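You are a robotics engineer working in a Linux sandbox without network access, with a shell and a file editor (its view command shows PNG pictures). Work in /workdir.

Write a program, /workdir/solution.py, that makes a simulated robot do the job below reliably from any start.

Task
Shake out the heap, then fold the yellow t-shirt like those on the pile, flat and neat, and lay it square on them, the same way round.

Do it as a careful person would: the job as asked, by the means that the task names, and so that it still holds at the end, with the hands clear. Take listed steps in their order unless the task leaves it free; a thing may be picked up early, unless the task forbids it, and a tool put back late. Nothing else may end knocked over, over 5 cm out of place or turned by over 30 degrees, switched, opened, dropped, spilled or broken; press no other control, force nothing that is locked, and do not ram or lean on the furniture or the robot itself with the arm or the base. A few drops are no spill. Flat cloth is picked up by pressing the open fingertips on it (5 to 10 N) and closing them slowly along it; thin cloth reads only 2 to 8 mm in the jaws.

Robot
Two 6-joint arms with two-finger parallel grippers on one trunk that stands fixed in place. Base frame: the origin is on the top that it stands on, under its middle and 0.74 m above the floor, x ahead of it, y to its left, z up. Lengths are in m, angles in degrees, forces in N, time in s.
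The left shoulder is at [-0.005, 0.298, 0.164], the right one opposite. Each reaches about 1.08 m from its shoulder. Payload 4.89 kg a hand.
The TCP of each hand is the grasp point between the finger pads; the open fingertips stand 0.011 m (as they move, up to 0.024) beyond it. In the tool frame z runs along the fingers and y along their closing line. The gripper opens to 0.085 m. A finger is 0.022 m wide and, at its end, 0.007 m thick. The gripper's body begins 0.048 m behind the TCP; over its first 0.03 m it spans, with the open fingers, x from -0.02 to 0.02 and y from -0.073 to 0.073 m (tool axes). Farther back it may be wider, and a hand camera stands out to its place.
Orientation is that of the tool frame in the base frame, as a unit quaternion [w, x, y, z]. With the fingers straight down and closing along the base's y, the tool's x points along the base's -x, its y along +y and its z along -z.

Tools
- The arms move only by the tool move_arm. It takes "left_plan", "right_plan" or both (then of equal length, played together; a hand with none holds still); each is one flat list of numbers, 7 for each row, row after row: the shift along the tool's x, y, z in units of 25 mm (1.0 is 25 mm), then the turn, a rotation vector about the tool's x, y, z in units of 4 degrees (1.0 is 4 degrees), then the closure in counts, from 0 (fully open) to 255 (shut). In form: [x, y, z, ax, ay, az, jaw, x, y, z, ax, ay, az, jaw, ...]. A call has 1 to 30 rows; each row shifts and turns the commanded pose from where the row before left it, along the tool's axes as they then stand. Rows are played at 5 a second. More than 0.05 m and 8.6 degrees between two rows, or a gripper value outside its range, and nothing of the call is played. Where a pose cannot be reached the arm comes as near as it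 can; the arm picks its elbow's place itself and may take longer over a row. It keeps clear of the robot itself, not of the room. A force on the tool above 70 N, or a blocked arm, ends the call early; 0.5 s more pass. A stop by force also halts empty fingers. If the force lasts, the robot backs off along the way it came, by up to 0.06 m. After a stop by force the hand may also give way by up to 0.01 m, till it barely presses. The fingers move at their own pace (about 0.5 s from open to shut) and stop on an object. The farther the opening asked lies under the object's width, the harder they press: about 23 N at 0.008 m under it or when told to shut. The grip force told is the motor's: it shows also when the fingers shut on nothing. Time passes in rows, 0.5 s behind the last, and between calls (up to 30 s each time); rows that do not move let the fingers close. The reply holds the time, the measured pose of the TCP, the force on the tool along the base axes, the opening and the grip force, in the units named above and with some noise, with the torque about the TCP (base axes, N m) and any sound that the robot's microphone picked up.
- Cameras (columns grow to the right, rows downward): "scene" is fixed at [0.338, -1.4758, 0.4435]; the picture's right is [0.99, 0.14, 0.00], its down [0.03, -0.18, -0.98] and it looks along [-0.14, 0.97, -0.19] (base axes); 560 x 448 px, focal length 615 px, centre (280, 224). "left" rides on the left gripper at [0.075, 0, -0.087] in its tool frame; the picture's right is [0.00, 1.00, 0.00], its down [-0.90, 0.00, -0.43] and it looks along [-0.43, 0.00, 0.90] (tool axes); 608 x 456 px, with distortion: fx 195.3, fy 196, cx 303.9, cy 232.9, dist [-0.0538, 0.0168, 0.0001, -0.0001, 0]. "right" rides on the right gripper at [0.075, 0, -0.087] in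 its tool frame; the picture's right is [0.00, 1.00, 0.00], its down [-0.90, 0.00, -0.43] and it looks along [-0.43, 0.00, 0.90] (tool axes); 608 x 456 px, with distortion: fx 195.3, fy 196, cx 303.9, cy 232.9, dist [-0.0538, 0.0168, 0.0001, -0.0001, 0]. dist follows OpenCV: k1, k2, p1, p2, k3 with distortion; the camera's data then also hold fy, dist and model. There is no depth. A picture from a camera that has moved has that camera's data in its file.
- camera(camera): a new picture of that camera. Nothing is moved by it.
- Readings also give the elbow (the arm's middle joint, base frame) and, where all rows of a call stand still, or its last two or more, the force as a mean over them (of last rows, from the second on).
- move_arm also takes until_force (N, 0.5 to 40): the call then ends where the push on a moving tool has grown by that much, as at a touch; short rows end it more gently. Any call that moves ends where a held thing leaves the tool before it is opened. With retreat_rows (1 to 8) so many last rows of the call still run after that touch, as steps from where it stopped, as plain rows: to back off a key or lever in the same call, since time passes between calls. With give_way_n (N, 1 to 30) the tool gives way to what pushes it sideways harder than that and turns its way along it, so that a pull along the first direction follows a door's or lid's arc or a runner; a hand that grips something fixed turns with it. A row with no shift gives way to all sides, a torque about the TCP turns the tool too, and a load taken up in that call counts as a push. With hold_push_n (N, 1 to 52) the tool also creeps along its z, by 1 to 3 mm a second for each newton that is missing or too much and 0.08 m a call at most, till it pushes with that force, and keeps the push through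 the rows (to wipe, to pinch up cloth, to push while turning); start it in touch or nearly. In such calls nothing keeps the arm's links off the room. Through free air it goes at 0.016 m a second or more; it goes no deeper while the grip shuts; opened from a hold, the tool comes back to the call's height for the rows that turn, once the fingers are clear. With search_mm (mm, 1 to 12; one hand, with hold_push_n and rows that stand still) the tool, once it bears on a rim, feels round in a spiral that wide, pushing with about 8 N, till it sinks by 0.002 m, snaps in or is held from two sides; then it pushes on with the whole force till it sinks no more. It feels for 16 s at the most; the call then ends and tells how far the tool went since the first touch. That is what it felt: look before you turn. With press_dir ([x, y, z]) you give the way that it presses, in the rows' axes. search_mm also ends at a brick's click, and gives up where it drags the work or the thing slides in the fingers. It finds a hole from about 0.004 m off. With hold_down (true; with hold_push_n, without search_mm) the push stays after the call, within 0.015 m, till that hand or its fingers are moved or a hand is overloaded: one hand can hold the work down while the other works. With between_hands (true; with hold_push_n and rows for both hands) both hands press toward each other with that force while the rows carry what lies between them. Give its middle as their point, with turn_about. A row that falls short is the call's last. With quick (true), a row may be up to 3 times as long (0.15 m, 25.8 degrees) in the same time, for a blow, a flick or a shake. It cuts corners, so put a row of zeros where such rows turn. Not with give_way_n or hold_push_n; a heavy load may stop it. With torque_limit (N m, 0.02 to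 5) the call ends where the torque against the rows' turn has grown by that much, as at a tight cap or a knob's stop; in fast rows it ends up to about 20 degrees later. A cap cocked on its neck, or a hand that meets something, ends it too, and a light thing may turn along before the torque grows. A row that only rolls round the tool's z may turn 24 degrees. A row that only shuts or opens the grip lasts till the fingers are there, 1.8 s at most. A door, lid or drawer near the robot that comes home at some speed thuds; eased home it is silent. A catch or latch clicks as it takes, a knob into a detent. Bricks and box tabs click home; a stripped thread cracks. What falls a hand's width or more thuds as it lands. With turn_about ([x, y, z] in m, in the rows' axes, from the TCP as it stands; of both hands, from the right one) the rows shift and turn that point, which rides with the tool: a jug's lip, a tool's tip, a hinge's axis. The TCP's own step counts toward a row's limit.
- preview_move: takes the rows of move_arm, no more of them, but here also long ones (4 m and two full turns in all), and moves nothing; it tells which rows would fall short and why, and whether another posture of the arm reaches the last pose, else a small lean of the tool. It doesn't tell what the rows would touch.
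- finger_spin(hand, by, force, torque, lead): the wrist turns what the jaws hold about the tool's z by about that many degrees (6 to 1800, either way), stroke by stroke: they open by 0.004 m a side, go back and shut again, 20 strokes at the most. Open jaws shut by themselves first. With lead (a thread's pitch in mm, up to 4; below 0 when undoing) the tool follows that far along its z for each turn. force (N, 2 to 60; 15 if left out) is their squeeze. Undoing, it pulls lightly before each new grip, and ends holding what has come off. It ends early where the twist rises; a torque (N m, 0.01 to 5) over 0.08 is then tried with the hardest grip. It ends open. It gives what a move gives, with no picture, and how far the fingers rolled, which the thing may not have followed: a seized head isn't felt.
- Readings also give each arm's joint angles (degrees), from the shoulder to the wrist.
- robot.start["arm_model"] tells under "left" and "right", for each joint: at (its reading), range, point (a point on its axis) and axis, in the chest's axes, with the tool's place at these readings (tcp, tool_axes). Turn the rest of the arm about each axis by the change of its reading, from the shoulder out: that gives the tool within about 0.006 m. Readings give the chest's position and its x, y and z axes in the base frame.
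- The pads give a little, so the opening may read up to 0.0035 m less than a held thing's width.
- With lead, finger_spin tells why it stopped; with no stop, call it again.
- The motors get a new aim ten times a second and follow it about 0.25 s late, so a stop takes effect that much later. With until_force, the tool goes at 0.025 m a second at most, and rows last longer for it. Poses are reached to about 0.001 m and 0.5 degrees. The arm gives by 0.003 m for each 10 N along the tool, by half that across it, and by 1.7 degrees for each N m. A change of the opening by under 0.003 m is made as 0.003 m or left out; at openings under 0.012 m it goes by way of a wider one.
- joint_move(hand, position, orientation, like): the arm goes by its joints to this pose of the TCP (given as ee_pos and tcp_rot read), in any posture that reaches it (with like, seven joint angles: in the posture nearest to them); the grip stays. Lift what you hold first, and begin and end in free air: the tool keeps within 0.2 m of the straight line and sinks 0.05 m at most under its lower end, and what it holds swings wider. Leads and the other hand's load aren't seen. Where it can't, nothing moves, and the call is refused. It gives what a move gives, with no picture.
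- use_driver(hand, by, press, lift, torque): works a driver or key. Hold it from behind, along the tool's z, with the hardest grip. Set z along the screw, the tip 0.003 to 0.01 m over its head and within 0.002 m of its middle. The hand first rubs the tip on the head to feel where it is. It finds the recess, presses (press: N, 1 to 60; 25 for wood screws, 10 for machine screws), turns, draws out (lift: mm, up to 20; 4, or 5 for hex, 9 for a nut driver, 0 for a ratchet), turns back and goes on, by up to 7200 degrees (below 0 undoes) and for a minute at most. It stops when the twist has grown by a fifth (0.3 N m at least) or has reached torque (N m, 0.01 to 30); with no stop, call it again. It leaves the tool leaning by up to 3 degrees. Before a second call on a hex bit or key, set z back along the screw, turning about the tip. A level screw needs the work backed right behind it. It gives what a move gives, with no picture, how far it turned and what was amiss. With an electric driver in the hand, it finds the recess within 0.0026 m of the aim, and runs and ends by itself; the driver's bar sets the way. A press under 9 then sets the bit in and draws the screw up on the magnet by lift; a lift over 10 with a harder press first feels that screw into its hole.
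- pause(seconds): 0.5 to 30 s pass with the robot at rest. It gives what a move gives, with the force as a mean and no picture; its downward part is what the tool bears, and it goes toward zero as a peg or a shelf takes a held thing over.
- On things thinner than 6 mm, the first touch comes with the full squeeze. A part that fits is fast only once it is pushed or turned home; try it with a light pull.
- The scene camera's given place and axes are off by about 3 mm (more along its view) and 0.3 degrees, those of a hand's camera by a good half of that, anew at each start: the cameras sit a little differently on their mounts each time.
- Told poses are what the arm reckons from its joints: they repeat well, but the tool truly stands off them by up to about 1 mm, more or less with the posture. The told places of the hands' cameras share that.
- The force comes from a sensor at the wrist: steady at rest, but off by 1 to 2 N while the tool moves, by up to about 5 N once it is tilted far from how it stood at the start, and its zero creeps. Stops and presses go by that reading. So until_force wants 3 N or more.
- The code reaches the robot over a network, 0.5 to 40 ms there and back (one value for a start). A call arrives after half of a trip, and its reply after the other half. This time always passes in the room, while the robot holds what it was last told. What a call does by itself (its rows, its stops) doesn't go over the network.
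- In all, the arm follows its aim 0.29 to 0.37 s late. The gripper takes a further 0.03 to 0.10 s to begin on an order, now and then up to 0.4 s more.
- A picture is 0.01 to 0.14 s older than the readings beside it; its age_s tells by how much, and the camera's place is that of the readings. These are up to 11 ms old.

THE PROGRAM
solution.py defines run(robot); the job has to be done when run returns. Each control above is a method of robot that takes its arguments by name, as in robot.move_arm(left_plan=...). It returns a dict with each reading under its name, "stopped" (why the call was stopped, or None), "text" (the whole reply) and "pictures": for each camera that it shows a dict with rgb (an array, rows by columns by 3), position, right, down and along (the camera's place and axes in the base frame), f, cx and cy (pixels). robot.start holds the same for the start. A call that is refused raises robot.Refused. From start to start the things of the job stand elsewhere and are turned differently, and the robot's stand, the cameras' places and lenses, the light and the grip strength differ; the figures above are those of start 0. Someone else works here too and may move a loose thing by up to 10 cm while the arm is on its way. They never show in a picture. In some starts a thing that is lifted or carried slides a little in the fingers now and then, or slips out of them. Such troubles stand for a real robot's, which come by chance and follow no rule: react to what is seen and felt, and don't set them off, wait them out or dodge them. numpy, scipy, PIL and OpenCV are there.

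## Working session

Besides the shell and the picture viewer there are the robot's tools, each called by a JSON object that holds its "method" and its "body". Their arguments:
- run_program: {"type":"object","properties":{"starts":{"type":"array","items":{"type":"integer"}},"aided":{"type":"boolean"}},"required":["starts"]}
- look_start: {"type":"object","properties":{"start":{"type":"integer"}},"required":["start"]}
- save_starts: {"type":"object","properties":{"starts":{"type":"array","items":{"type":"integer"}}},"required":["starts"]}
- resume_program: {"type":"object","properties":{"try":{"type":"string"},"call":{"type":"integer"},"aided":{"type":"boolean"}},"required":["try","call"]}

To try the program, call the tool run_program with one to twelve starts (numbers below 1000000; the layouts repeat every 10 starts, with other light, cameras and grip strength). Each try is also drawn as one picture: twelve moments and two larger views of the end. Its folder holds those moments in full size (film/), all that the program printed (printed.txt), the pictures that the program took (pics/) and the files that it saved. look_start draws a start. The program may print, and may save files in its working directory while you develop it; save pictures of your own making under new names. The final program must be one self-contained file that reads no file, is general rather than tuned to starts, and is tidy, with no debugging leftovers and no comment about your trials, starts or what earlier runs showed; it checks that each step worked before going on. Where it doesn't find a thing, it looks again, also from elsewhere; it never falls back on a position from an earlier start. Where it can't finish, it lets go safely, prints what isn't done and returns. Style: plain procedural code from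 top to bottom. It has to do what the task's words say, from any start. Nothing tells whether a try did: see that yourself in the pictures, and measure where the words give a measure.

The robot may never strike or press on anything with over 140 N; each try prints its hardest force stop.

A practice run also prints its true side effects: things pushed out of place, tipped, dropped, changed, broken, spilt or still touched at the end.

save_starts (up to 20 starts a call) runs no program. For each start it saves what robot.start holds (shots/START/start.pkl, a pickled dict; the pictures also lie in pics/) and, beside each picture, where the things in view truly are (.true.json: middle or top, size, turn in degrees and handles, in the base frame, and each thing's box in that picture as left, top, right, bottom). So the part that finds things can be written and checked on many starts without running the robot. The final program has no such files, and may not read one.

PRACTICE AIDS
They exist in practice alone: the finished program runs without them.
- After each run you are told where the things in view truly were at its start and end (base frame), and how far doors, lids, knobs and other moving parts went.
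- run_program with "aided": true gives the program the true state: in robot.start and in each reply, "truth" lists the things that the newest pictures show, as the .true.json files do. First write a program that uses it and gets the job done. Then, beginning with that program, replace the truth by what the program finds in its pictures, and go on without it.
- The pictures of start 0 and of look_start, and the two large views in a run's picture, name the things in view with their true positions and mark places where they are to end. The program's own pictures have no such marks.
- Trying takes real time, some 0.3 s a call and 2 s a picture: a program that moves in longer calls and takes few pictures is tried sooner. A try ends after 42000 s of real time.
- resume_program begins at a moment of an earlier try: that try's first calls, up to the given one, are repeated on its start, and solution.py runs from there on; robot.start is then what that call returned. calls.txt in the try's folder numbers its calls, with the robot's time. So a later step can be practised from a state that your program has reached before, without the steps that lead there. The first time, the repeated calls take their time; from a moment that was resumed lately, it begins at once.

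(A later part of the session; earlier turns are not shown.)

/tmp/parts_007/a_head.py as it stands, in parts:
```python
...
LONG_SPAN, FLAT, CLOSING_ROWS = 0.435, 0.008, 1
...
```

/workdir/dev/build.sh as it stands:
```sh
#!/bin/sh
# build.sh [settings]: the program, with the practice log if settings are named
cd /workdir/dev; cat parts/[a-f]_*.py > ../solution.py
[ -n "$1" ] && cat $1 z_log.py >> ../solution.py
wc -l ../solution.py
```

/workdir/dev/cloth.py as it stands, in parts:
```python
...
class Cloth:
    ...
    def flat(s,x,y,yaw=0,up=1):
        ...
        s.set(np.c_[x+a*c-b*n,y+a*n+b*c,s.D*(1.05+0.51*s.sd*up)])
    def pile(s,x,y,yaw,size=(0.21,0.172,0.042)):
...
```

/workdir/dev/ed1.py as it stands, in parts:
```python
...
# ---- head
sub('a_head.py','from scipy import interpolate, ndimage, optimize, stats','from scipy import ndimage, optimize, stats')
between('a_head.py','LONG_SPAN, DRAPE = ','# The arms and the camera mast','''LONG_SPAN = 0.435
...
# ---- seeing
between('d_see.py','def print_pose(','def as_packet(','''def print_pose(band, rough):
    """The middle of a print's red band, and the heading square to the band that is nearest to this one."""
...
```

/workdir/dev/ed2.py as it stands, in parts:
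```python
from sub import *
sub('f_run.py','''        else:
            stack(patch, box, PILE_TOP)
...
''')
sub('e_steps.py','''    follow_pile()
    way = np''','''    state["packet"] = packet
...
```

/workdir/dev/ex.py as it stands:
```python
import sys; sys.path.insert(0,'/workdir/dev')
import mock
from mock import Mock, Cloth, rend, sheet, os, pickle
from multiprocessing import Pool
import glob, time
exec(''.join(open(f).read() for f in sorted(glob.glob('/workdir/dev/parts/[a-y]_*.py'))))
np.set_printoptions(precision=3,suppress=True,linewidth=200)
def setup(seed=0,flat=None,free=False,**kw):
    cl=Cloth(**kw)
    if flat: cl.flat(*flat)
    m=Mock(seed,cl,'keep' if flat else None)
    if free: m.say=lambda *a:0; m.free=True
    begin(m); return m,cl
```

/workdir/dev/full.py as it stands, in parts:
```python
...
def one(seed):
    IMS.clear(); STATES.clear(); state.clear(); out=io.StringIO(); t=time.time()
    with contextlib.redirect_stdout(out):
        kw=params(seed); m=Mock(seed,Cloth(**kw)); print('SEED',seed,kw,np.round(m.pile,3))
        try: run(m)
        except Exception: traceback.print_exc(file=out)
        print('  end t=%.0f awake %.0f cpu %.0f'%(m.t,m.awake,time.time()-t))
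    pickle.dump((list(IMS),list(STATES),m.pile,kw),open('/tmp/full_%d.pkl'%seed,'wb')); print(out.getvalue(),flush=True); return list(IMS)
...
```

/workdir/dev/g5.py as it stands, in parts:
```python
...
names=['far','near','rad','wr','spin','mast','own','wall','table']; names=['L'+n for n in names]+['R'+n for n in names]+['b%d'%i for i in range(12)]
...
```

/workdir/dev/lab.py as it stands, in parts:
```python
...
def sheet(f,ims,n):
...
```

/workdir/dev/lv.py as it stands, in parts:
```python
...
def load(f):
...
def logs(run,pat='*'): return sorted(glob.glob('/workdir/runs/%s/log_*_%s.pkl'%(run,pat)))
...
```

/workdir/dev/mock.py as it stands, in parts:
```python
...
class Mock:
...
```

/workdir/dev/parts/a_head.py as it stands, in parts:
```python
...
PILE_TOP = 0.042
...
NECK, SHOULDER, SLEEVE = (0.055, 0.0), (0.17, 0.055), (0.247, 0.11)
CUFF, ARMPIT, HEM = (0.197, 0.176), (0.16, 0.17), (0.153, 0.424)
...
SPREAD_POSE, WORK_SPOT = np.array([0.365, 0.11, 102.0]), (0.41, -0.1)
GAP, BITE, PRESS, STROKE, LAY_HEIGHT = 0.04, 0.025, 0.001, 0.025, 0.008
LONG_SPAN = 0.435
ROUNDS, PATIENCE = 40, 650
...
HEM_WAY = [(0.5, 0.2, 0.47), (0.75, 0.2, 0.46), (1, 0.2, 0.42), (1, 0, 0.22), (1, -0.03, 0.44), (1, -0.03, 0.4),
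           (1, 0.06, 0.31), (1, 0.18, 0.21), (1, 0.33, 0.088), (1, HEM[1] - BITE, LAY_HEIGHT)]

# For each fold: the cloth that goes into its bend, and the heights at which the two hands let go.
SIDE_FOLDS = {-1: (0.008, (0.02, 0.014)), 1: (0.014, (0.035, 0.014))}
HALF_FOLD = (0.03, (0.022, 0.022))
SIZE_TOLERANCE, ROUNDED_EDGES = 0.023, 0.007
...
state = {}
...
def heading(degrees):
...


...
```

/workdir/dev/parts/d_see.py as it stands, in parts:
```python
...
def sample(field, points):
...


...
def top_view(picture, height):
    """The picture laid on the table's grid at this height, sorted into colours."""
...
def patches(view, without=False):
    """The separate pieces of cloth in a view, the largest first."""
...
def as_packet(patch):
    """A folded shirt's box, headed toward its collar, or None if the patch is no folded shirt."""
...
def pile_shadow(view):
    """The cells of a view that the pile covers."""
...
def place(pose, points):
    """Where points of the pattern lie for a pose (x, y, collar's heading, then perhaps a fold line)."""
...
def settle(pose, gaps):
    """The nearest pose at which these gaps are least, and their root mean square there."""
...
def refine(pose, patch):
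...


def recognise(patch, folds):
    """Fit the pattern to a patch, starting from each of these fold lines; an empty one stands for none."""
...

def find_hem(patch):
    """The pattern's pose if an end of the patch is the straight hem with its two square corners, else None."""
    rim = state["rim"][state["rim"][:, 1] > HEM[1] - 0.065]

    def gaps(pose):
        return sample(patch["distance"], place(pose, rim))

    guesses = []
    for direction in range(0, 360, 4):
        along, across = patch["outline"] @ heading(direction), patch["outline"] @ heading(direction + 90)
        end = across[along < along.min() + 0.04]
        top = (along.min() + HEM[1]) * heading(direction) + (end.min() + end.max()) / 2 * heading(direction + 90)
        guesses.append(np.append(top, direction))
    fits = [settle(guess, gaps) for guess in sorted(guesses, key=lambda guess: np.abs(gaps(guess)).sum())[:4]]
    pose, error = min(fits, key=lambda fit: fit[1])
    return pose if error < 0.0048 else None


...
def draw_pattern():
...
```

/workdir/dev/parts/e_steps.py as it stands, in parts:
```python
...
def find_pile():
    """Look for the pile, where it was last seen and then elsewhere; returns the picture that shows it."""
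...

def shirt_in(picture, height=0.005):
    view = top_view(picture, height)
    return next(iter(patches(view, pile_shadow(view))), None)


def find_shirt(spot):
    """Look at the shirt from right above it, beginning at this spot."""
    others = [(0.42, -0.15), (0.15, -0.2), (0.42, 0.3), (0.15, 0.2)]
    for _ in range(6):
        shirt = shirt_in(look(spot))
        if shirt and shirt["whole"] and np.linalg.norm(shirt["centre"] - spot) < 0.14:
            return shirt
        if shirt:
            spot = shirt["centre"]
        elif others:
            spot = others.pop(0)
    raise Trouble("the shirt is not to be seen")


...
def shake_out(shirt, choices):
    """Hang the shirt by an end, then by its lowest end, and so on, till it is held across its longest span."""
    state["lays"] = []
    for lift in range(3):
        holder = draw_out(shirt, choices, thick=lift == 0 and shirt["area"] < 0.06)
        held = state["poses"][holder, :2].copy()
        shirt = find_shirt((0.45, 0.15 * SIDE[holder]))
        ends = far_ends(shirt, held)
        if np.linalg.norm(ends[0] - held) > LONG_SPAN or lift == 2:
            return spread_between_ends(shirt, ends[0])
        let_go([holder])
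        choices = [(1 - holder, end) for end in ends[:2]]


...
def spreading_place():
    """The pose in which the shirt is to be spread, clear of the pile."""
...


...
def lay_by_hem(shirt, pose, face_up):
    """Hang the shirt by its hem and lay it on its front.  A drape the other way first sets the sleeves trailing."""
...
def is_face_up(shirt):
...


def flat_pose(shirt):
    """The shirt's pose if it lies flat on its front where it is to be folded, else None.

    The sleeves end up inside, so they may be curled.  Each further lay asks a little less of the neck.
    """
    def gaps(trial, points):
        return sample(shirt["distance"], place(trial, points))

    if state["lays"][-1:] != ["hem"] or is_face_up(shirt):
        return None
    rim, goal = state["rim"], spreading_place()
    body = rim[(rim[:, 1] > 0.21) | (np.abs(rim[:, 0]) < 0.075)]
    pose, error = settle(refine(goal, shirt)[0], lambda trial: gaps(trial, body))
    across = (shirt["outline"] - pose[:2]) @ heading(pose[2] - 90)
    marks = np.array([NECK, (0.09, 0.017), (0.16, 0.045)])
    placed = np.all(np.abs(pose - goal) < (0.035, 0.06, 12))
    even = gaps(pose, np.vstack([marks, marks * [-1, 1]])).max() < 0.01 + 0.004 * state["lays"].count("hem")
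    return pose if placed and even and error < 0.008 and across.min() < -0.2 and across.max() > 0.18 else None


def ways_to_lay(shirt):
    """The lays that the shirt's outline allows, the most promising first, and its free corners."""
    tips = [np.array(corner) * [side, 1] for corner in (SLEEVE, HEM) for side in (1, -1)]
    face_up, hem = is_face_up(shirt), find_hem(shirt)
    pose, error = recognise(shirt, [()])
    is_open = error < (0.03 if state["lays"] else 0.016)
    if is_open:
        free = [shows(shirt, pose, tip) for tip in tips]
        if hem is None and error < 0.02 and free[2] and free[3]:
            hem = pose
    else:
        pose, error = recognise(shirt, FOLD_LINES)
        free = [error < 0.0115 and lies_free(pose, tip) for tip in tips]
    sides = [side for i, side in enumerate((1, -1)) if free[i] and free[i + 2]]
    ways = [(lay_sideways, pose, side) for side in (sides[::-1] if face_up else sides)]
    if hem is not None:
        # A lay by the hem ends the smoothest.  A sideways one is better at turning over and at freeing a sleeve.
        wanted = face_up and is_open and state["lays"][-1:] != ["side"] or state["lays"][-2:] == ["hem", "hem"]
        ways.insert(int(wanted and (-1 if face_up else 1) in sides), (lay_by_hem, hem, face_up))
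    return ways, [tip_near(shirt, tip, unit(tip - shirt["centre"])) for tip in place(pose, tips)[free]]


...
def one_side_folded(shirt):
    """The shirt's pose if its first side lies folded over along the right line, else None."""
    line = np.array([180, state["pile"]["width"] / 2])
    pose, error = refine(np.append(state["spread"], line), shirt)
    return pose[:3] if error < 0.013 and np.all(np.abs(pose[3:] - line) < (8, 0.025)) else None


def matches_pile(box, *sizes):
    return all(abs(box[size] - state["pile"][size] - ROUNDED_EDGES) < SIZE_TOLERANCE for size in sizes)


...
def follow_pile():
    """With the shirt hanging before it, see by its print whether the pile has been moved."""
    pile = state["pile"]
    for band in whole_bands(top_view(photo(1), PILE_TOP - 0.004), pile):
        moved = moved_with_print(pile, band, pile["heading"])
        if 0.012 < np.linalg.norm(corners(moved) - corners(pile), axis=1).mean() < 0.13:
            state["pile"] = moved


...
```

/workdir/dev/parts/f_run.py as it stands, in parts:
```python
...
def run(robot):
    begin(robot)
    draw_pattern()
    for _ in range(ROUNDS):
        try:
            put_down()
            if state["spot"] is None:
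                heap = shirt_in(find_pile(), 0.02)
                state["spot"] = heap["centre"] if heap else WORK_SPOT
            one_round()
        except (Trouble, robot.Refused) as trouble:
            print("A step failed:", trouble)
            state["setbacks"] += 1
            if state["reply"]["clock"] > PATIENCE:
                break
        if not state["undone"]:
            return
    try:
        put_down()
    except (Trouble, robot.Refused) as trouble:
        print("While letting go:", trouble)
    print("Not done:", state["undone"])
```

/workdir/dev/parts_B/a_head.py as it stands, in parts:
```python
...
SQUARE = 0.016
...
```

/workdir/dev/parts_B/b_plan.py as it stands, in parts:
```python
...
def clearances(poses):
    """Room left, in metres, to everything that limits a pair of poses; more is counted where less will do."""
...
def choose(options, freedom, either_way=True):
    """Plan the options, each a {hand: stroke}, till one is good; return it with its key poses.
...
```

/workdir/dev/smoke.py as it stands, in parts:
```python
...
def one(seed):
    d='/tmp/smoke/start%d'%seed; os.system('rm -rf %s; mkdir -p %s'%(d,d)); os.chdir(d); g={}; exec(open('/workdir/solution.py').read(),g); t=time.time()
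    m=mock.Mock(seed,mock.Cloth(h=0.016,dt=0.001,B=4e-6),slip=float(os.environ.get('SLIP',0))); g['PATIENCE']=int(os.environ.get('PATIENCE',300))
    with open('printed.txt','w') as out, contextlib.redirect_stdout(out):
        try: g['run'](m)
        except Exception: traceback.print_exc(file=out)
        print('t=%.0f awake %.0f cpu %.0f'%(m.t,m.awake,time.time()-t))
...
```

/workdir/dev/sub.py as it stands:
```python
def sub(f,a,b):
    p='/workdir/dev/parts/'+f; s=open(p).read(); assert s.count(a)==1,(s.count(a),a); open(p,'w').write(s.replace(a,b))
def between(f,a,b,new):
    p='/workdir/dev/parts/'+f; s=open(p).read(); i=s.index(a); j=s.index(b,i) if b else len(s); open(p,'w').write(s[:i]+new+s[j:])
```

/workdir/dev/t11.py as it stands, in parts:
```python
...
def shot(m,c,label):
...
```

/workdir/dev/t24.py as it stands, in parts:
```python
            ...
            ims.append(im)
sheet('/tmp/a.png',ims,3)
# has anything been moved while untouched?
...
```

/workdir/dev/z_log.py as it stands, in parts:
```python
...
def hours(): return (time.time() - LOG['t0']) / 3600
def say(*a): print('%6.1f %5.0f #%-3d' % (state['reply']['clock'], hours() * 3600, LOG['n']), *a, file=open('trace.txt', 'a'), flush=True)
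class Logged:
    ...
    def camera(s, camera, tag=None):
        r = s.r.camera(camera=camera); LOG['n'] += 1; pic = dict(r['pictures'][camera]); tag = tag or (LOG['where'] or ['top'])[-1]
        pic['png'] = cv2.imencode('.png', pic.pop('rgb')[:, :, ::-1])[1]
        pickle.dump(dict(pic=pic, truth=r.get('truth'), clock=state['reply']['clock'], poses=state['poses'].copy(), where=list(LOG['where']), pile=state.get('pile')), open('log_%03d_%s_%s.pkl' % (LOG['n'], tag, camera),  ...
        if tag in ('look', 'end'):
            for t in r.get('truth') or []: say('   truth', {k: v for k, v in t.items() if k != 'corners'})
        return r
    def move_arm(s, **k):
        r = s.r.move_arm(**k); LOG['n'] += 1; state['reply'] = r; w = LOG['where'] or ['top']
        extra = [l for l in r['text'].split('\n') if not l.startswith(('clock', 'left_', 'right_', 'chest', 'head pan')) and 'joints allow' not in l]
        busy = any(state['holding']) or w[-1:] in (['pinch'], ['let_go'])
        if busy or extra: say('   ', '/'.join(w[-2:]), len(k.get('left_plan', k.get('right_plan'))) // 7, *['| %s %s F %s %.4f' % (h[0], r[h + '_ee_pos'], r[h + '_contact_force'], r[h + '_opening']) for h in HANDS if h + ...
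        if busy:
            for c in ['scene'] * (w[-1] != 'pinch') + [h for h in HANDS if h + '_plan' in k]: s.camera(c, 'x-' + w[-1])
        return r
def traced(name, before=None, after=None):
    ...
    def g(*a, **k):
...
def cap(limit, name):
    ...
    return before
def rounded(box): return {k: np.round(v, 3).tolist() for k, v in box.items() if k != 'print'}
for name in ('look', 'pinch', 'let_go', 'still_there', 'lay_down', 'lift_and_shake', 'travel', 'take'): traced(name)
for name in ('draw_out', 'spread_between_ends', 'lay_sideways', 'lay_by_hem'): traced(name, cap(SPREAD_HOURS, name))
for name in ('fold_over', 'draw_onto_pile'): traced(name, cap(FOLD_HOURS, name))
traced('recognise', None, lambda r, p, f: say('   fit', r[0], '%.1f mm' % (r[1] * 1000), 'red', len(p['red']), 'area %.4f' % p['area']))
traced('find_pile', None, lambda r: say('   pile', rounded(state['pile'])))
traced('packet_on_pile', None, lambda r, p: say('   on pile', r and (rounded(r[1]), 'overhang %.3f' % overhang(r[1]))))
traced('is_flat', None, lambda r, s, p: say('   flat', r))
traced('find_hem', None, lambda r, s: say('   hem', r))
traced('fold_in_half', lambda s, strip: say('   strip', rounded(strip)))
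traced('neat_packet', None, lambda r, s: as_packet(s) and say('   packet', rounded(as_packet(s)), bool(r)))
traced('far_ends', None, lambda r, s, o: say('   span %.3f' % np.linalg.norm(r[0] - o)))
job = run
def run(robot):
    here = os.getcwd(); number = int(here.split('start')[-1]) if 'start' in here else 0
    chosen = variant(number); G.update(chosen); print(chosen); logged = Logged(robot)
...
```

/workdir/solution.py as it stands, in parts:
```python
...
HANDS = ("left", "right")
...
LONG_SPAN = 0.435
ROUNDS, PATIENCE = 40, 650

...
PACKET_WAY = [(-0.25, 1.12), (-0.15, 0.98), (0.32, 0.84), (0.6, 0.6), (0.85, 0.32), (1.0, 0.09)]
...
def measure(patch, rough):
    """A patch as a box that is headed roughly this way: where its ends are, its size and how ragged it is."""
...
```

```bash
cd /workdir/dev; cat > ed3.py <<'E'
from sub import *
between('e_steps.py','def shirt_in(','def find_shirt(','''def shirt_in(picture):
    """The largest patch of cloth beside the pile.  A small one is a thick one, and is seen at a greater height."""
    for height in (0.005, 0.018):
        view = top_view(picture, height)
        shirt = next(iter(patches(view, pile_shadow(view))), None)
        if not shirt or shirt["area"] > HEAP_AREA:
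            break
    return shirt


''')
sub('e_steps.py','shirt["area"] < 0.06)','shirt["area"] < HEAP_AREA)')
sub('a_head.py','LONG_SPAN = 0.435','LONG_SPAN, HEAP_AREA = 0.435, 0.06')
sub('f_run.py','shirt_in(find_pile(), 0.02)','shirt_in(find_pile())')
sub('d_see.py','def find_hem(patch):','''def fit_body(pose, patch, least=-1.0):
    """Fit the pattern by its hem, sides and neck alone, from this far across on; the sleeves may be curled."""
    rim = state["rim"]
    body = rim[((rim[:, 1] > ARMPIT[1] + 0.04) | (np.abs(rim[:, 0]) < NECK[0] + 0.02)) & (rim[:, 0] > least)]
    return settle(pose, lambda trial: sample(patch["distance"], place(trial, body)))


def find_hem(patch):''')
between('e_steps.py','    def gaps(trial, points):','def ways_to_lay','''    if state["lays"][-1:] != ["hem"] or is_face_up(shirt):
        return None
    goal = spreading_place()
    pose, error = fit_body(refine(goal, shirt)[0], shirt)
    across = (shirt["outline"] - pose[:2]) @ heading(pose[2] - 90)
    marks = np.array([NECK, (0.09, 0.017), (0.16, 0.045)])
    dent = sample(shirt["distance"], place(pose, np.vstack([marks, marks * [-1, 1]]))).max()
    even = error < 0.008 and dent < 0.01 + 0.004 * state["lays"].count("hem") and across.min() < -0.2 and across.max() > 0.18
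    return pose if even and np.all(np.abs(pose - goal) < (0.035, 0.06, 12)) else None


''')
sub('e_steps.py','''wanted = face_up and is_open and state["lays"][-1:] != ["side"] or state["lays"][-2:] == ["hem", "hem"]
        ways.insert(int(wanted and (-1 if face_up else 1) in sides), (lay_by_hem, hem, face_up))''',
'''sideways = state["lays"][-2:] != ["side"] * 2 if face_up else state["lays"][-2:] == ["hem"] * 2
        ways.insert(int(sideways and is_open and (-1 if face_up else 1) in sides), (lay_by_hem, hem, face_up))''')
between('e_steps.py','    line = np.array([180','def matches_pile','''    half_width = state["pile"]["width"] / 2
    pose, error = refine(np.append(state["spread"], [180, half_width]), shirt)
    pose = fit_body(pose[:3], shirt, -0.06)[0]
    edge = np.max((shirt["outline"] - pose[:2]) @ heading(pose[2] + 90))
    return pose if error < 0.011 and abs(edge - half_width - 0.005) < 0.025 else None


''')
sub('e_steps.py','if 0.012 < np.linalg','if 0.018 < np.linalg')
E
python ed3.py; cat > t26.py <<'E'
from lv import *
import ex
from ex import *
draw_pattern()
for run in sorted(glob.glob('/workdir/runs/012_*')):
    run=run.split('/')[-1]; fs=logs(run,'look_*'); tr=open('/workdir/runs/%s/trace.txt'%run).read()
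    for n in [int(m) for m in re.findall(r'#(\d+) +flat True',tr)]:
        L=[load(f) for f in fs if int(re.search(r'log_(\d+)',f).group(1))>=n][:4]; state['pile']=L[0]['pile']
        sh=[shirt_in(d['pic']) for d in L]; state['spread']=p0=fit_body(recognise(sh[0],[()])[0],sh[0])[0]
        p=one_side_folded(sh[1]); q=refine(np.append(p0,[180,0.09]),sh[1])[0]
        a=(sh[1]['outline']-p[:2])@np.array([heading(p[2]+90),-heading(p[2])]).T
        nk=(np.array(L[1]['shirt']['neck'][:2])-p[:2])@heading(p[2]-90)
        pk=as_packet(sh[3]) if sh[3] else None
        print(run[-2:],n,p0,p,q[:3]-p,'neck %.3f'%nk,'edge',np.array([a[abs(a[:,1]-v)<0.01,0].max() for v in(0.06,0.15,0.28,0.4)]),one_side_folded(sh[0]),one_side_folded(sh[2]) is not None,pk and '%.3f %.3f'%(pk['length'],pk['width']))
E
python t26.py; cat > t10.py <<'E'
from ex import *
import ex
from g5 import piles,names
draw_pattern()
def attempt(f,*a):
    got=[]
    def take(shirt,options,freedom,thick=False):
        t=time.time(); res=[]; P=ex.plan
        def plan(*a,**k): r=P(*a,**k); res.append((round(float(r[1]),3),round(r[2]))); return r
        ex.plan=plan
        try: o,keys=choose(options,freedom)
        except OutOfReach: keys=None
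        ex.plan=P; got.append((keys,res,time.time()-t)); raise KeyError
    ex.take=take
    try: f(*a)
    except KeyError: pass
    return got[0]
def fresh(p):
    state.update(holding=[False,False],poses=np.zeros((2,7)),lays=[],setbacks=0,pile=dict(centre=p[:2]+0.004*heading(p[2]),heading=p[2],length=0.213,width=0.177,back=p[:2]-0.102*heading(p[2])))
def one(p):
    fresh(p); g=spreading_place(); pk=dict(heading=g[2]-180,back=place(g,[(0,0.225)])[0],length=0.222,width=0.184); s=str(p)
    for box,z in((pk,0.0),(dict(state['pile'],length=0.222),PILE_TOP)):
        keys,res,dt=attempt(stack,None,box,z); s+='\n   %s of %d %.1fs'%(min(res,key=lambda r:r[1]),len(res),dt)
        if keys is not None:
            sg=np.sign(np.cos(np.radians(keys[-1,:,3]-p[2]-90)))
            s+=' yaw %s lanes %s %s'%(keys[-1,:,3].round(),((keys[-1,:,:2]-state['pile']['centre'])@heading(p[2]+90)),names[clearances(keys[-1]).argmin()])
            if z==0: s+=''.join('\n        lean %s roll %s'%((-keys[:,h,4]*sg[h]).round().astype(int),(keys[:,h,5]*sg[h]).round().astype(int)) for h in(0,1))
    print(s,flush=True)
if __name__=='__main__': Pool(2).map(one,list(piles))
E
python t10.py
```

```text
45 164 [  0.356   0.099 102.829] [  0.351   0.093 102.104] [-0.011 -0.001  1.742] neck -0.010 edge [0.111 0.108 0.098 0.09 ] None False 0.210 0.198
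46 204 [ 0.39   0.105 99.652] [ 0.381  0.103 99.958] [-0.027 -0.009  4.289] neck -0.006 edge [0.093 0.093 0.089 0.083] None False 0.205 0.181
47 126 [  0.369   0.114 100.519] [ 0.375  0.111 99.215] [-0.007 -0.     1.095] neck -0.002 edge [0.097 0.101 0.104 0.1  ] None False None
48 213 [ 0.39   0.123 97.835] [ 0.391  0.117 96.509] [-0.012 -0.002  1.793] neck -0.003 edge [0.114 0.114 0.108 0.096] None False 0.238 0.209
50 156 [ 0.417  0.129 94.545] [ 0.397  0.121 96.022] [-0.     0.001 -0.093] neck -0.006 edge [0.096 0.095 0.106 0.097] None True None
50 378 [  0.376   0.115 100.076] [  0.361   0.104 100.925] [-0.024 -0.004  4.093] neck -0.005 edge [0.098 0.098 0.101 0.093] None False 0.217 0.192
51 112 [  0.357   0.103 102.737] [  0.352   0.096 102.502] [-0.017 -0.003  2.851] neck -0.010 edge [0.097 0.097 0.093 0.073] None False None
52 134 [  0.366   0.107 101.118] [ 0.375  0.103 99.642] [-0.009  0.001  1.482] neck -0.011 edge [0.1   0.105 0.104 0.086] None False None
52 300 [ 0.379  0.12  99.701] [ 0.38   0.119 97.953] [-0.01  -0.002  1.728] neck -0.006 edge [0.094 0.099 0.097 0.091] None False 0.214 0.197
53 210 [ 0.4    0.111 96.79 ] [ 0.394  0.109 95.664] [-0.017 -0.002  2.928] neck -0.004 edge [0.11  0.109 0.108 0.106] None False 0.215 0.209
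[ 0.099  0.179 13.   ]
   (0.034, 1) of 4 2.1s yaw [-77. 103.] lanes [ 0.072 -0.072] Lown
        lean [ 0 16 17 17 18 18 19 20 20 15 12] roll [  1   4   3   1   0  -1  -3  -4  -6  -8 -10]
        lean [ 0 15 15 15 15 15 15 15 13  7  2] roll [ -1  -7  -6  -6  -6  -6  -6  -7  -8  -9 -11]
   (0.031, 27) of 12 4.6s yaw [-77. 103.] lanes [ 0.072 -0.072] Lown
[ 0.09   0.182 -5.   ]
   (0.033, 10) of 12 6.0s yaw [-97.  88.] lanes [ 0.055 -0.072] Rmast
        lean [ 0 17 17 18 19 20 21 23 23 19 16] roll [  5  23  18  13   9   5   2  -2  -5  -9 -14]
        lean [  0  13  12  11  10   9   7   5   1  -9 -18] roll [ -5 -27 -22 -18 -16 -14 -12 -12 -12 -12 -11]
   (0.028, 98) of 12 5.0s yaw [-98.  87.] lanes [ 0.055 -0.072] b9
[ 0.109  0.188 -3.   ]
   (0.034, 3) of 4 1.6s yaw [-95.  88.] lanes [ 0.072 -0.072] Lown
        lean [ 0 16 17 17 18 18 19 20 20 15 11] roll [  1   3   1  -1  -3  -5  -7 -10 -13 -18 -24]
        lean [ 0 14 13 13 12 12 11 10  7 -1 -8] roll [ -1  -8  -7  -7  -8  -8  -9 -10 -12 -14 -16]
   (0.028, 94) of 12 4.8s yaw [-97.  88.] lanes [ 0.055 -0.072] b9
[ 0.097  0.211 12.   ]
   (0.034, 3) of 4 1.7s yaw [-79. 102.] lanes [ 0.072 -0.072] Lown
        lean [ 0 16 17 17 18 19 19 21 21 17 14] roll [  1   3   1  -1  -3  -5  -7 -10 -13 -18 -23]
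        lean [ 0 15 15 15 15 14 14 14 12  6  0] roll [ -1  -8  -8  -7  -8  -8  -9 -11 -13 -16 -17]
   (0.03, 60) of 12 4.8s yaw [-78. 102.] lanes [ 0.055 -0.072] Lown
[ 0.117  0.197 18.   ]
   (0.034, 2) of 4 2.0s yaw [-72. 108.] lanes [ 0.072 -0.072] Lown
        lean [ 0 17 17 18 18 19 20 21 21 17 14] roll [  1   4   2   0  -1  -2  -4  -6  -8 -11 -14]
        lean [ 0 15 15 15 15 15 15 14 13  6  1] roll [ -1  -8  -7  -6  -6  -7  -7  -8 -10 -12 -13]
   (0.03, 38) of 12 4.8s yaw [-72. 108.] lanes [ 0.072 -0.072] Lown
[0.123 0.176 9.   ]
   (0.034, 2) of 4 2.0s yaw [-82.  99.] lanes [ 0.072 -0.072] Lown
        lean [ 0 16 16 16 17 17 18 18 18 12  8] roll [  1   4   2   0  -1  -3  -5  -7  -9 -12 -15]
        lean [ 0 15 15 15 15 15 15 15 13  7  2] roll [ -1  -8  -7  -7  -7  -7  -8  -9 -10 -12 -15]
   (0.028, 41) of 12 4.6s yaw [-81.  99.] lanes [ 0.055 -0.072] b9
[ 0.122  0.216 14.   ]
   (0.034, 4) of 4 2.0s yaw [-78. 104.] lanes [ 0.072 -0.072] Lown
        lean [ 0 17 17 18 18 19 20 22 23 20 17] roll [  1   3   1  -1  -3  -5  -8 -11 -14 -20 -24]
        lean [ 0 14 14 14 14 14 13 13 11  4 -1] roll [ -1  -8  -8  -7  -8  -8  -9 -11 -13 -15 -16]
   (0.028, 79) of 12 4.3s yaw [-77. 104.] lanes [ 0.055 -0.072] Lown
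[ 0.123  0.204 -3.   ]
   (0.034, 5) of 4 1.7s yaw [-95.  88.] lanes [ 0.072 -0.072] Lown
        lean [ 0 16 16 16 16 16 17 17 18 12  8] roll [  1   2   0  -2  -4  -6  -9 -11 -16 -23 -30]
        lean [ 0 14 14 14 13 13 12 11  9  2 -5] roll [ -1  -8  -8  -8  -8  -9 -10 -12 -15 -18 -28]
   (0.025, 132) of 12 4.8s yaw [-100.   87.] lanes [ 0.055 -0.072] b9
[  0.125   0.206 -17.   ]
   (0.032, 13) of 12 5.5s yaw [-110.   77.] lanes [ 0.055 -0.072] Lown
        lean [ 0 15 16 16 16 17 17 18 17 10  7] roll [  4  18  11   5   0  -3  -8 -12 -17 -25 -28]
        lean [  0  13  12  11  10   8   6   4  -1 -11 -19] roll [ -5 -26 -21 -17 -16 -16 -17 -19 -21 -25 -27]
   (0.004, 352) of 12 4.7s
[  0.148   0.191 -21.   ]
   (0.034, 6) of 4 1.9s yaw [-109.   72.] lanes [ 0.072 -0.072] b7
        lean [ 0 16 16 16 17 17 17 18 17 11  7] roll [  1   2  -1  -3  -5  -8 -11 -15 -19 -26 -29]
        lean [  0  13  12  11  11   9   8   6   3  -7 -15] roll [ -2  -9  -9  -9 -10 -11 -13 -15 -18 -22 -25]
   (0.018, 191) of 12 4.9s
[  0.151   0.176 -15.   ]
   (0.034, 2) of 4 1.9s yaw [-104.   76.] lanes [ 0.072 -0.072] b9
        lean [ 0 15 16 16 16 16 16 17 16 10  4] roll [  1   3   1  -1  -3  -5  -7  -9 -12 -16 -20]
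        lean [ 0 14 14 14 13 13 12 12  9  2 -4] roll [ -1  -8  -8  -7  -7  -8  -9 -10 -12 -15 -17]
   (0.022, 103) of 12 4.3s yaw [-104.   77.] lanes [ 0.055 -0.072] b9
[  0.13    0.205 -17.   ]
   (0.03, 14) of 12 5.4s yaw [-103.   81.] lanes [ 0.072 -0.072] Lown
        lean [ 0 16 16 16 16 17 17 18 16  3  6] roll [  1  -1  -3  -5  -7  -9 -12 -16 -20 -31 -32]
        lean [  0  12  12  11  10   9   7   5   1  -8 -22] roll [ -2  -8  -7  -8  -9 -11 -14 -17 -24 -33 -34]
   (0.007, 293) of 12 4.8s
[  0.085   0.22  -20.   ]
   (0.025, 95) of 12 5.8s yaw [-111.   57.] lanes [ 0.055 -0.072] Lown
        lean [ -1  10   9   7   6   3   1  -3  -9 -38   1] roll [  4   4   2   1  -1  -3  -5  -8 -21 -55 -31]
        lean [  0  14  13  11   9   6   3   0  -6 -19 -33] roll [ -5 -11 -10 -12 -13 -15 -17 -19 -28 -21 -22]
   (-0.041, 1504) of 12 4.4s
[ 0.085  0.17  20.   ]
   (0.034, 2) of 4 2.0s yaw [-70. 107.] lanes [ 0.072 -0.072] Rmast
        lean [ 0 16 16 16 17 17 18 18 18 13  9] roll [1 5 4 3 2 1 0 1 2 2 1]
        lean [  0  13  12  12  11  10   9   7   4  -5 -13] roll [-1 -6 -5 -4 -4 -3 -3 -2 -1  0  2]
   (0.028, 25) of 12 4.4s yaw [-70. 109.] lanes [ 0.072 -0.055] b9
```

```bash
cd /workdir/dev; python - <<'E'
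from sub import *
sub('a_head.py','SIDE_FOLDS = {-1: (0.008, (0.02, 0.014)), 1: (0.014, (0.035, 0.014))}','SIDE_FOLDS = {-1: (0.01, (0.02, 0.014)), 1: (0.006, (0.03, 0.014))}')
sub('a_head.py','HALF_FOLD = (0.03,','HALF_FOLD = (0.034,')
sub('a_head.py','# For each fold: the cloth that goes into its bend, and the heights at which the two hands let go.','# For each fold: an allowance for its bend, and the heights at which the two hands let go.')
E
cat l5.py | head -40; grep -n "def flat" -A6 cloth.py; grep -n "def __init__" -A3 cloth.py; nproc
```

```text
from l4 import *
table([('side turn %d tilt %d drape %s'%(t,a,p),[('s',dict(turn=t,tilt=a,drape=p,drag=0.04))]) for a,p in((0,0.25),(6,0.25)) for t in(0,1)],('flat','T0','T1','D0','D1'))
table([('side turn %d tilt %d'%(t,a),[('s',dict(turn=t,tilt=a,drag=0.04))]) for a in(-6,) for t in(0,1)],('D0','D1'))
450:    def flat(s,x,y,yaw=0,up=1):
451-        c,n=np.cos(np.radians(yaw)),np.sin(np.radians(yaw)); a=0.2-s.uv[:,1]; b=s.uv[:,0]*up
452-        s.set(np.c_[x+a*c-b*n,y+a*n+b*c,s.D*(1.05+0.51*s.sd*up)])
453-    def pile(s,x,y,yaw,size=(0.21,0.172,0.042)):
454-        c,n=np.cos(np.radians(yaw)),np.sin(np.radians(yaw)); s.e['BOX'][:,:3]=[[x,y,0],[c,n,0],[-n,c,0],[size[0]/2-s.br,size[1]/2-s.br,size[2]+s.D/2-s.br]]
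455-    def step(s,T,pins=None):
456-        """pins: (tri ids, weights, from, to). Returns the mean force on each pin."""
410:    def __init__(s,h=0.016,dt=0.0005,D=0.002,B=1.2e-5,mut=0.5,muc=0.4,mup=0.45,kwarp=600.,kbias=25.,damp=0.8,drag=1.5,T=HALF,reps=2,kcomp=6.):
411-        V,F,side,bd=mesh(h,T); s.uv=V[:,:2]; s.sd=V[:,2]; s.F=F; s.side=side; s.dt=dt; s.D=D; N=s.N=len(V); s.m=m=0.08/N; s.T=T
412-        E={}
413-        for t,f in enumerate(F):
2
```

```bash
cd /workdir/dev; cat > l6.py <<'E'
from ex import *
import ex
draw_pattern()
A=list(HEM_WAY); END=A[-1]
WAYS=dict(A=A,
 B=A[:4]+[(1,-0.04,0.44),(1,-0.04,0.4),(1,0.06,0.365),(1,0.14,0.305),(1,0.235,0.21),(1,0.345,0.088),END],
 C=[(0.5,0.1,0.47),(0.75,0.0,0.46),(1,-0.04,0.44),(1,-0.04,0.4),(1,0.06,0.365),(1,0.14,0.305),(1,0.235,0.21),(1,0.345,0.088),END])
def one(job):
    name,B,yaw,up=job
    m,cl=setup(1,flat=(0.41,-0.095,yaw,up),B=B,dt=0.001); m.say=lambda *a:0; ex.HEM_WAY=WAYS[name]
    try:
        find_pile(); sh=find_shirt(WORK_SPOT); lay_by_hem(sh,recognise(sh,[()])[0],is_face_up(sh)); sh=find_shirt(WORK_SPOT); state['lays']=['hem']; t='%s %s'%(job,flat_pose(sh) is not None)
    except Trouble as e: t='%s %s'%(job,e)
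    im=m.shot(); cv2.putText(im,t,(5,25),0,0.6,(0,0,0),2); return im
jobs=[(n,B,yaw,up) for n in WAYS for B,yaw,up in((8e-6,102,-1),(4e-6,102,-1),(8e-6,160,-1),(8e-6,102,1))]
t=time.time(); sheet('/tmp/a.png',Pool(2).map(one,jobs,1),4,0.6); print(time.time()-t)
E
timeout 570 python l6.py
```

```text
118.5315523147583
```

View /tmp/a.png

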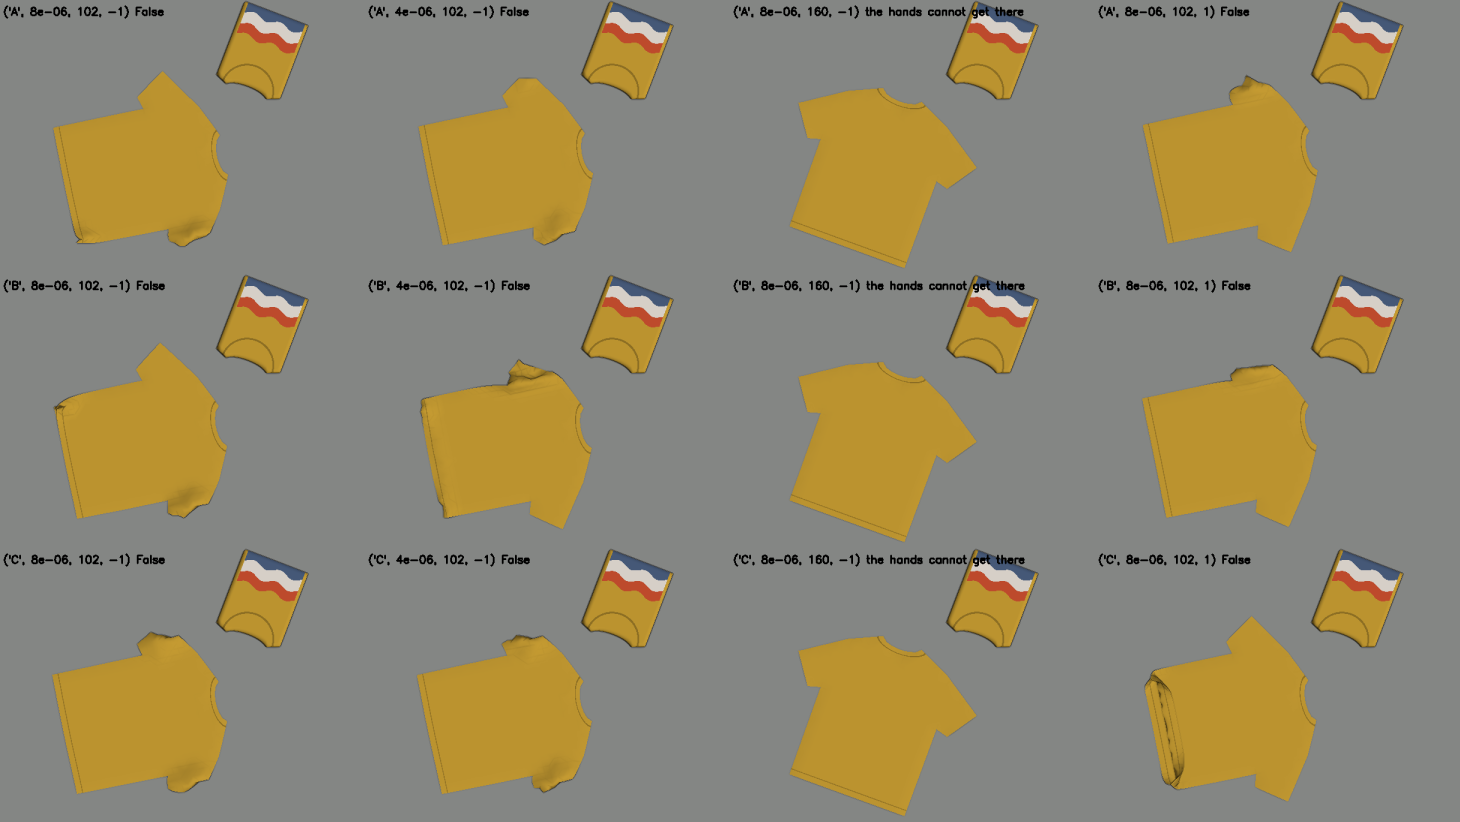

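```bash
cd /workdir/dev; python - <<'E'
s=open('z_log.py').read()
i=s.index("for name in ('look', 'pinch'"); j=s.index("job = run")
s=s[:i]+'''for name in ('look', 'pinch', 'let_go', 'still_there', 'lay_down', 'lift_and_shake', 'travel', 'take'): traced(name)
for name in ('draw_out', 'spread_between_ends', 'lay_sideways', 'lay_by_hem'): traced(name, cap(SPREAD_HOURS, name))
for name in ('fold_over', 'stack'): traced(name, cap(FOLD_HOURS, name))
traced('recognise', None, lambda r, p, f: say('   fit', r[0], '%.1f mm' % (r[1] * 1000), 'red', len(p['red']), 'area %.4f' % p['area']))
traced('find_pile', None, lambda r: say('   pile', rounded(state['pile'])))
traced('follow_pile', None, lambda r: say('   pile now', rounded(state['pile'])))
traced('packet_on_pile', None, lambda r, p: say('   on pile', r and (rounded(r[1]), 'together', rounded(measure(r[0], state['pile']['heading'])), r[2])))
traced('flat_pose', None, lambda r, s: say('   flat', r, state['lays']))
traced('one_side_folded', None, lambda r, s: say('   one side', r))
traced('find_hem', None, lambda r, s: say('   hem', r))
traced('neat_strip', None, lambda r, s: say('   strip', rounded(measure(s, state['spread'][2])), bool(r)))
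traced('neat_packet', None, lambda r, s: as_packet(s) and say('   packet', rounded(as_packet(s)), bool(r)))
traced('far_ends', None, lambda r, s, o: say('   span %.3f' % np.linalg.norm(r[0] - o)))
'''+s[j:]
s=s.replace("if k != 'print'","if k != 'band'")
s=s.replace("poses=state['poses'].copy()","poses=state['poses'].copy(), reply={k: v for k, v in state['reply'].items() if k not in ('pictures', 'truth')}")
s=s.replace("for c in ['scene'] * (w[-1] != 'pinch') + [h for h in HANDS if h + '_plan' in k]: s.camera(c, 'x-' + w[-1])","for c in ['scene'] * (w[-1] != 'pinch') + [h for h in HANDS if h + '_plan' in k and (w[-1] in ('stack', 'let_go', 'fold_over') or h == 'right')]: s.camera(c, 'x-' + w[-1])")
open('z_log.py','w').write(s)
E
cat > z_a.py <<'E'


# ================================================================ practice settings (not part of the program)
SPREAD_HOURS, FOLD_HOURS = 2.3, 3.3
def variant(number):
    k = number % 12
    early = HEM_WAY[:4] + [(1, -0.04, 0.44), (1, -0.04, 0.4), (1, 0.06, 0.365), (1, 0.14, 0.305), (1, 0.235, 0.21), (1, 0.345, 0.088), HEM_WAY[-1]]
    ways = [PACKET_WAY, [(-0.25, 1.12), (-0.15, 0.98), (0.36, 0.92), (0.72, 0.66), (0.93, 0.36), (1.0, 0.09)],
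            [(-0.2, 1.12), (-0.1, 0.98), (0.22, 0.84), (0.5, 0.6), (0.78, 0.32), (1.0, 0.09)]]
    return dict(HEM_WAY=[HEM_WAY, early][k % 2], PACKET_WAY=ways[k // 2 % 3])
plain_follow = follow
def follow(keys, step=0.047, hands=(0, 1), **options):
    if LOG['where'][-1:] == ['stack'] and np.isscalar(step) and step == 0.022:
        for part in (keys[:2], keys[2:3], keys[3:4], keys[4:5], keys[5:]): plain_follow(part, step, hands, **options)
        return False
    return plain_follow(keys, step, hands, **options)
strict_flat = flat_pose
def flat_pose(shirt):
    pose = strict_flat(shirt)
    if pose is None and hours() > 1.7 and state['lays'] and not is_face_up(shirt) and state['spread'] is None:
        pose, error = fit_body(refine(spreading_place(), shirt)[0], shirt)
        if error < 0.008 and np.all(np.abs(pose - spreading_place()) < (0.035, 0.06, 12)): say('LENIENT FLAT')
        else: pose = None
    return pose
strict_matches = matches_pile
def matches_pile(box, *sizes):
    good = strict_matches(box, *sizes)
    if not good and 'packet_on_pile' not in LOG['where'] and all(abs(box[s] - state['pile'][s] - 0.007) < 0.04 for s in sizes):
        say('LENIENT SIZE'); return True
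    return good
strict_on_pile = packet_on_pile
def packet_on_pile(packet):
    found = strict_on_pile(packet); LOG['stacked'] = LOG.get('stacked', 0) + 1
    if found:
        say('SQUARE' if found[2] else 'NOT SQUARE')
        if LOG['stacked'] >= 2 or hours() > 2.6: return found[0], found[1], True
        return found[0], found[1], False
E
./build.sh z_a.py; cat > smoke2.py <<'E'
"""the built solution.py on the offline cloth, from a flat shirt"""
import mock,sys,os,io,contextlib,traceback,time,numpy as np
from multiprocessing import Pool
def one(seed):
    d='/tmp/smoke/start%d'%seed; os.system('rm -rf %s; mkdir -p %s'%(d,d)); os.chdir(d); g={}; exec(open('/workdir/solution.py').read().replace('lays=[]','lays=["hem"]*3'),g); t=time.time()
    cl=mock.Cloth(B=8e-6,dt=0.001); cl.flat(0.41,-0.095,102,-1); m=mock.Mock(seed,cl,'keep'); g['PATIENCE']=60
    with open('printed.txt','w') as out, contextlib.redirect_stdout(out):
        try: g['run'](m)
        except Exception: traceback.print_exc(file=out)
        print('t=%.0f awake %.0f cpu %.0f'%(m.t,m.awake,time.time()-t))
    mock.sheet('end.png',[m.shot()],1)
if __name__=='__main__': Pool(2).map(one,[int(a) for a in sys.argv[1:]],1)
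E
timeout 570 python smoke2.py 1 2; for s in 1 2; do cat /tmp/smoke/start$s/printed.txt | cut -c1-300; grep -v "F \[\|truth" /tmp/smoke/start$s/trace.txt | cut -c1-330; done
```

```text
1291 ../solution.py
{'HEM_WAY': [(0.5, 0.2, 0.47), (0.75, 0.2, 0.46), (1, 0.2, 0.42), (1, 0, 0.22), (1, -0.04, 0.44), (1, -0.04, 0.4), (1, 0.06, 0.365), (1, 0.14, 0.305), (1, 0.235, 0.21), (1, 0.345, 0.088), (1, 0.39899999999999997, 0.008)], 'PACKET_WAY': [(-0.25, 1.12), (-0.15, 0.98), (0.32, 0.84), (0.6, 0.6), (0.85, 
      !! t=80.5 mast right (np.float64(-0.013832111338479919), 'w1', 'mast')
A step failed: the hands cannot get there
Not done: the folded shirt does not lie square on the pile
t=89 awake 46 cpu 108
   2.0     2 #2      pile {'heading': -20.807, 'back': [0.015, 0.236], 'length': 0.209, 'width': 0.171, 'centre': [0.113, 0.199], 'ragged': 0.001, 'fill': 0.966}
   4.0     3 #4      flat [  0.362   0.106 102.271] ['hem', 'hem', 'hem']
   4.0     3 #4   >> fold_over [[0.179, -0.058], [0.323, -0.314]] [[0.419, -0.005], [0.395, -0.298]] 40.0
  20.1    17 #20     strip {'heading': 98.104, 'back': [0.471, -0.306], 'length': 0.411, 'width': 0.234, 'centre': [0.442, -0.102], 'ragged': 0.07, 'fill': 1.029} False
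  20.1    17 #20     one side [  0.341   0.095 104.135]
  20.1    17 #20     flat None ['hem', 'hem', 'hem']
  20.1    17 #20  >> fold_over [[0.582, 0.023], [0.558, -0.266]] [[0.334, -0.04], [0.493, -0.282]] 40.0
  35.8    33 #36  LENIENT SIZE
  35.8    33 #36     strip {'heading': 104.634, 'back': [0.467, -0.305], 'length': 0.399, 'width': 0.144, 'centre': [0.417, -0.112], 'ragged': 0.005, 'fill': 0.964} True
  35.8    33 #36     flat None ['hem', 'hem', 'hem']
  35.8    33 #36  >> fold_over [[0.325, 0.033], [0.426, 0.06]] [[0.416, -0.335], [0.517, -0.309]] 32.0
  55.1    54 #52     packet {'heading': -78.473, 'back': [0.437, -0.153], 'length': 0.234, 'width': 0.158, 'centre': [0.46, -0.268], 'ragged': 0.006, 'fill': 0.929} True
  57.4    54 #54     pile {'heading': -20.854, 'back': [0.015, 0.236], 'length': 0.208, 'width': 0.171, 'centre': [0.112, 0.199], 'ragged': 0.001, 'fill': 0.968}
  57.4    54 #54  >> stack
  72.3    73 #67     pile now {'heading': -20.854, 'back': [0.015, 0.236], 'length': 0.208, 'width': 0.171, 'centre': [0.112, 0.199], 'ragged': 0.001, 'fill': 0.968}
  88.9   102 #93  NOT SQUARE
  88.9   102 #93     on pile ({'heading': -20.263, 'back': [-0.091, 0.231], 'length': 0.234, 'width': 0.158, 'centre': [0.019, 0.19], 'ragged': 0.006, 'fill': 0.929}, 'together', {'heading': -14.804, 'back': [-0.056, 0.23], 'length': 0.275, 'width': 0.192, 'centre': [0.077, 0.195], 'ragged': 0.012, 'fill': 0.918}, False)
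  88.9   102 #93  >> stack
  88.9   107 #93  take TROUBLE the hands cannot get there
  88.9   107 #93  stack TROUBLE the hands cannot get there
  88.9   108 #95  end
{'HEM_WAY': [(0.5, 0.2, 0.47), (0.75, 0.2, 0.46), (1, 0.2, 0.42), (1, 0, 0.22), (1, -0.03, 0.44), (1, -0.03, 0.4), (1, 0.06, 0.31), (1, 0.18, 0.21), (1, 0.33, 0.088), (1, 0.39899999999999997, 0.008)], 'PACKET_WAY': [(-0.25, 1.12), (-0.15, 0.98), (0.36, 0.92), (0.72, 0.66), (0.93, 0.36), (1.0, 0.09)]
      !! t=80.6 mast right (np.float64(-0.00446242682253092), 'cam', 'bracket')
A step failed: the hands cannot get there
Not done: the folded shirt does not lie square on the pile
t=88 awake 50 cpu 108
   2.0     2 #2      pile {'heading': 2.083, 'back': [0.01, 0.168], 'length': 0.208, 'width': 0.169, 'centre': [0.114, 0.172], 'ragged': 0.001, 'fill': 0.972}
   4.0     3 #4      flat [  0.361   0.108 102.33 ] ['hem', 'hem', 'hem']
   4.0     3 #4   >> fold_over [[0.181, -0.058], [0.321, -0.312]] [[0.419, -0.006], [0.398, -0.295]] 40.0
  20.1    18 #20     strip {'heading': 100.933, 'back': [0.481, -0.304], 'length': 0.412, 'width': 0.235, 'centre': [0.442, -0.102], 'ragged': 0.066, 'fill': 1.026} False
  20.1    18 #20     one side [  0.34    0.095 104.296]
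  20.1    18 #20     flat None ['hem', 'hem', 'hem']
  20.1    18 #20  >> fold_over [[0.583, 0.025], [0.558, -0.266]] [[0.331, -0.039], [0.491, -0.283]] 40.0
  36.0    35 #36  LENIENT SIZE
  36.0    35 #36     strip {'heading': 105.255, 'back': [0.468, -0.303], 'length': 0.399, 'width': 0.145, 'centre': [0.416, -0.111], 'ragged': 0.005, 'fill': 0.958} True
  36.0    35 #36     flat None ['hem', 'hem', 'hem']
  36.0    35 #36  >> fold_over [[0.322, 0.033], [0.423, 0.061]] [[0.417, -0.333], [0.518, -0.306]] 32.0
  55.5    59 #52  LENIENT SIZE
  55.5    59 #52     packet {'heading': -77.196, 'back': [0.436, -0.158], 'length': 0.239, 'width': 0.155, 'centre': [0.462, -0.274], 'ragged': 0.003, 'fill': 0.938} True
  57.8    60 #54     pile {'heading': 2.231, 'back': [0.009, 0.168], 'length': 0.207, 'width': 0.169, 'centre': [0.112, 0.173], 'ragged': 0.001, 'fill': 0.982}
  57.8    60 #54  >> stack
  72.9    77 #67     pile now {'heading': 2.231, 'back': [0.009, 0.168], 'length': 0.207, 'width': 0.169, 'centre': [0.112, 0.173], 'ragged': 0.001, 'fill': 0.982}
  87.9   103 #93  NOT SQUARE
  87.9   103 #93     on pile ({'heading': -0.7, 'back': [-0.105, 0.148], 'length': 0.239, 'width': 0.155, 'centre': [0.015, 0.146], 'ragged': 0.003, 'fill': 0.938}, 'together', {'heading': 1.718, 'back': [-0.06, 0.16], 'length': 0.277, 'width': 0.178, 'centre': [0.078, 0.164], 'ragged': 0.012, 'fill': 0.938}, False)
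  87.9   103 #93  >> stack
  87.9   108 #93  take TROUBLE the hands cannot get there
  87.9   108 #93  stack TROUBLE the hands cannot get there
  87.9   108 #95  end
```

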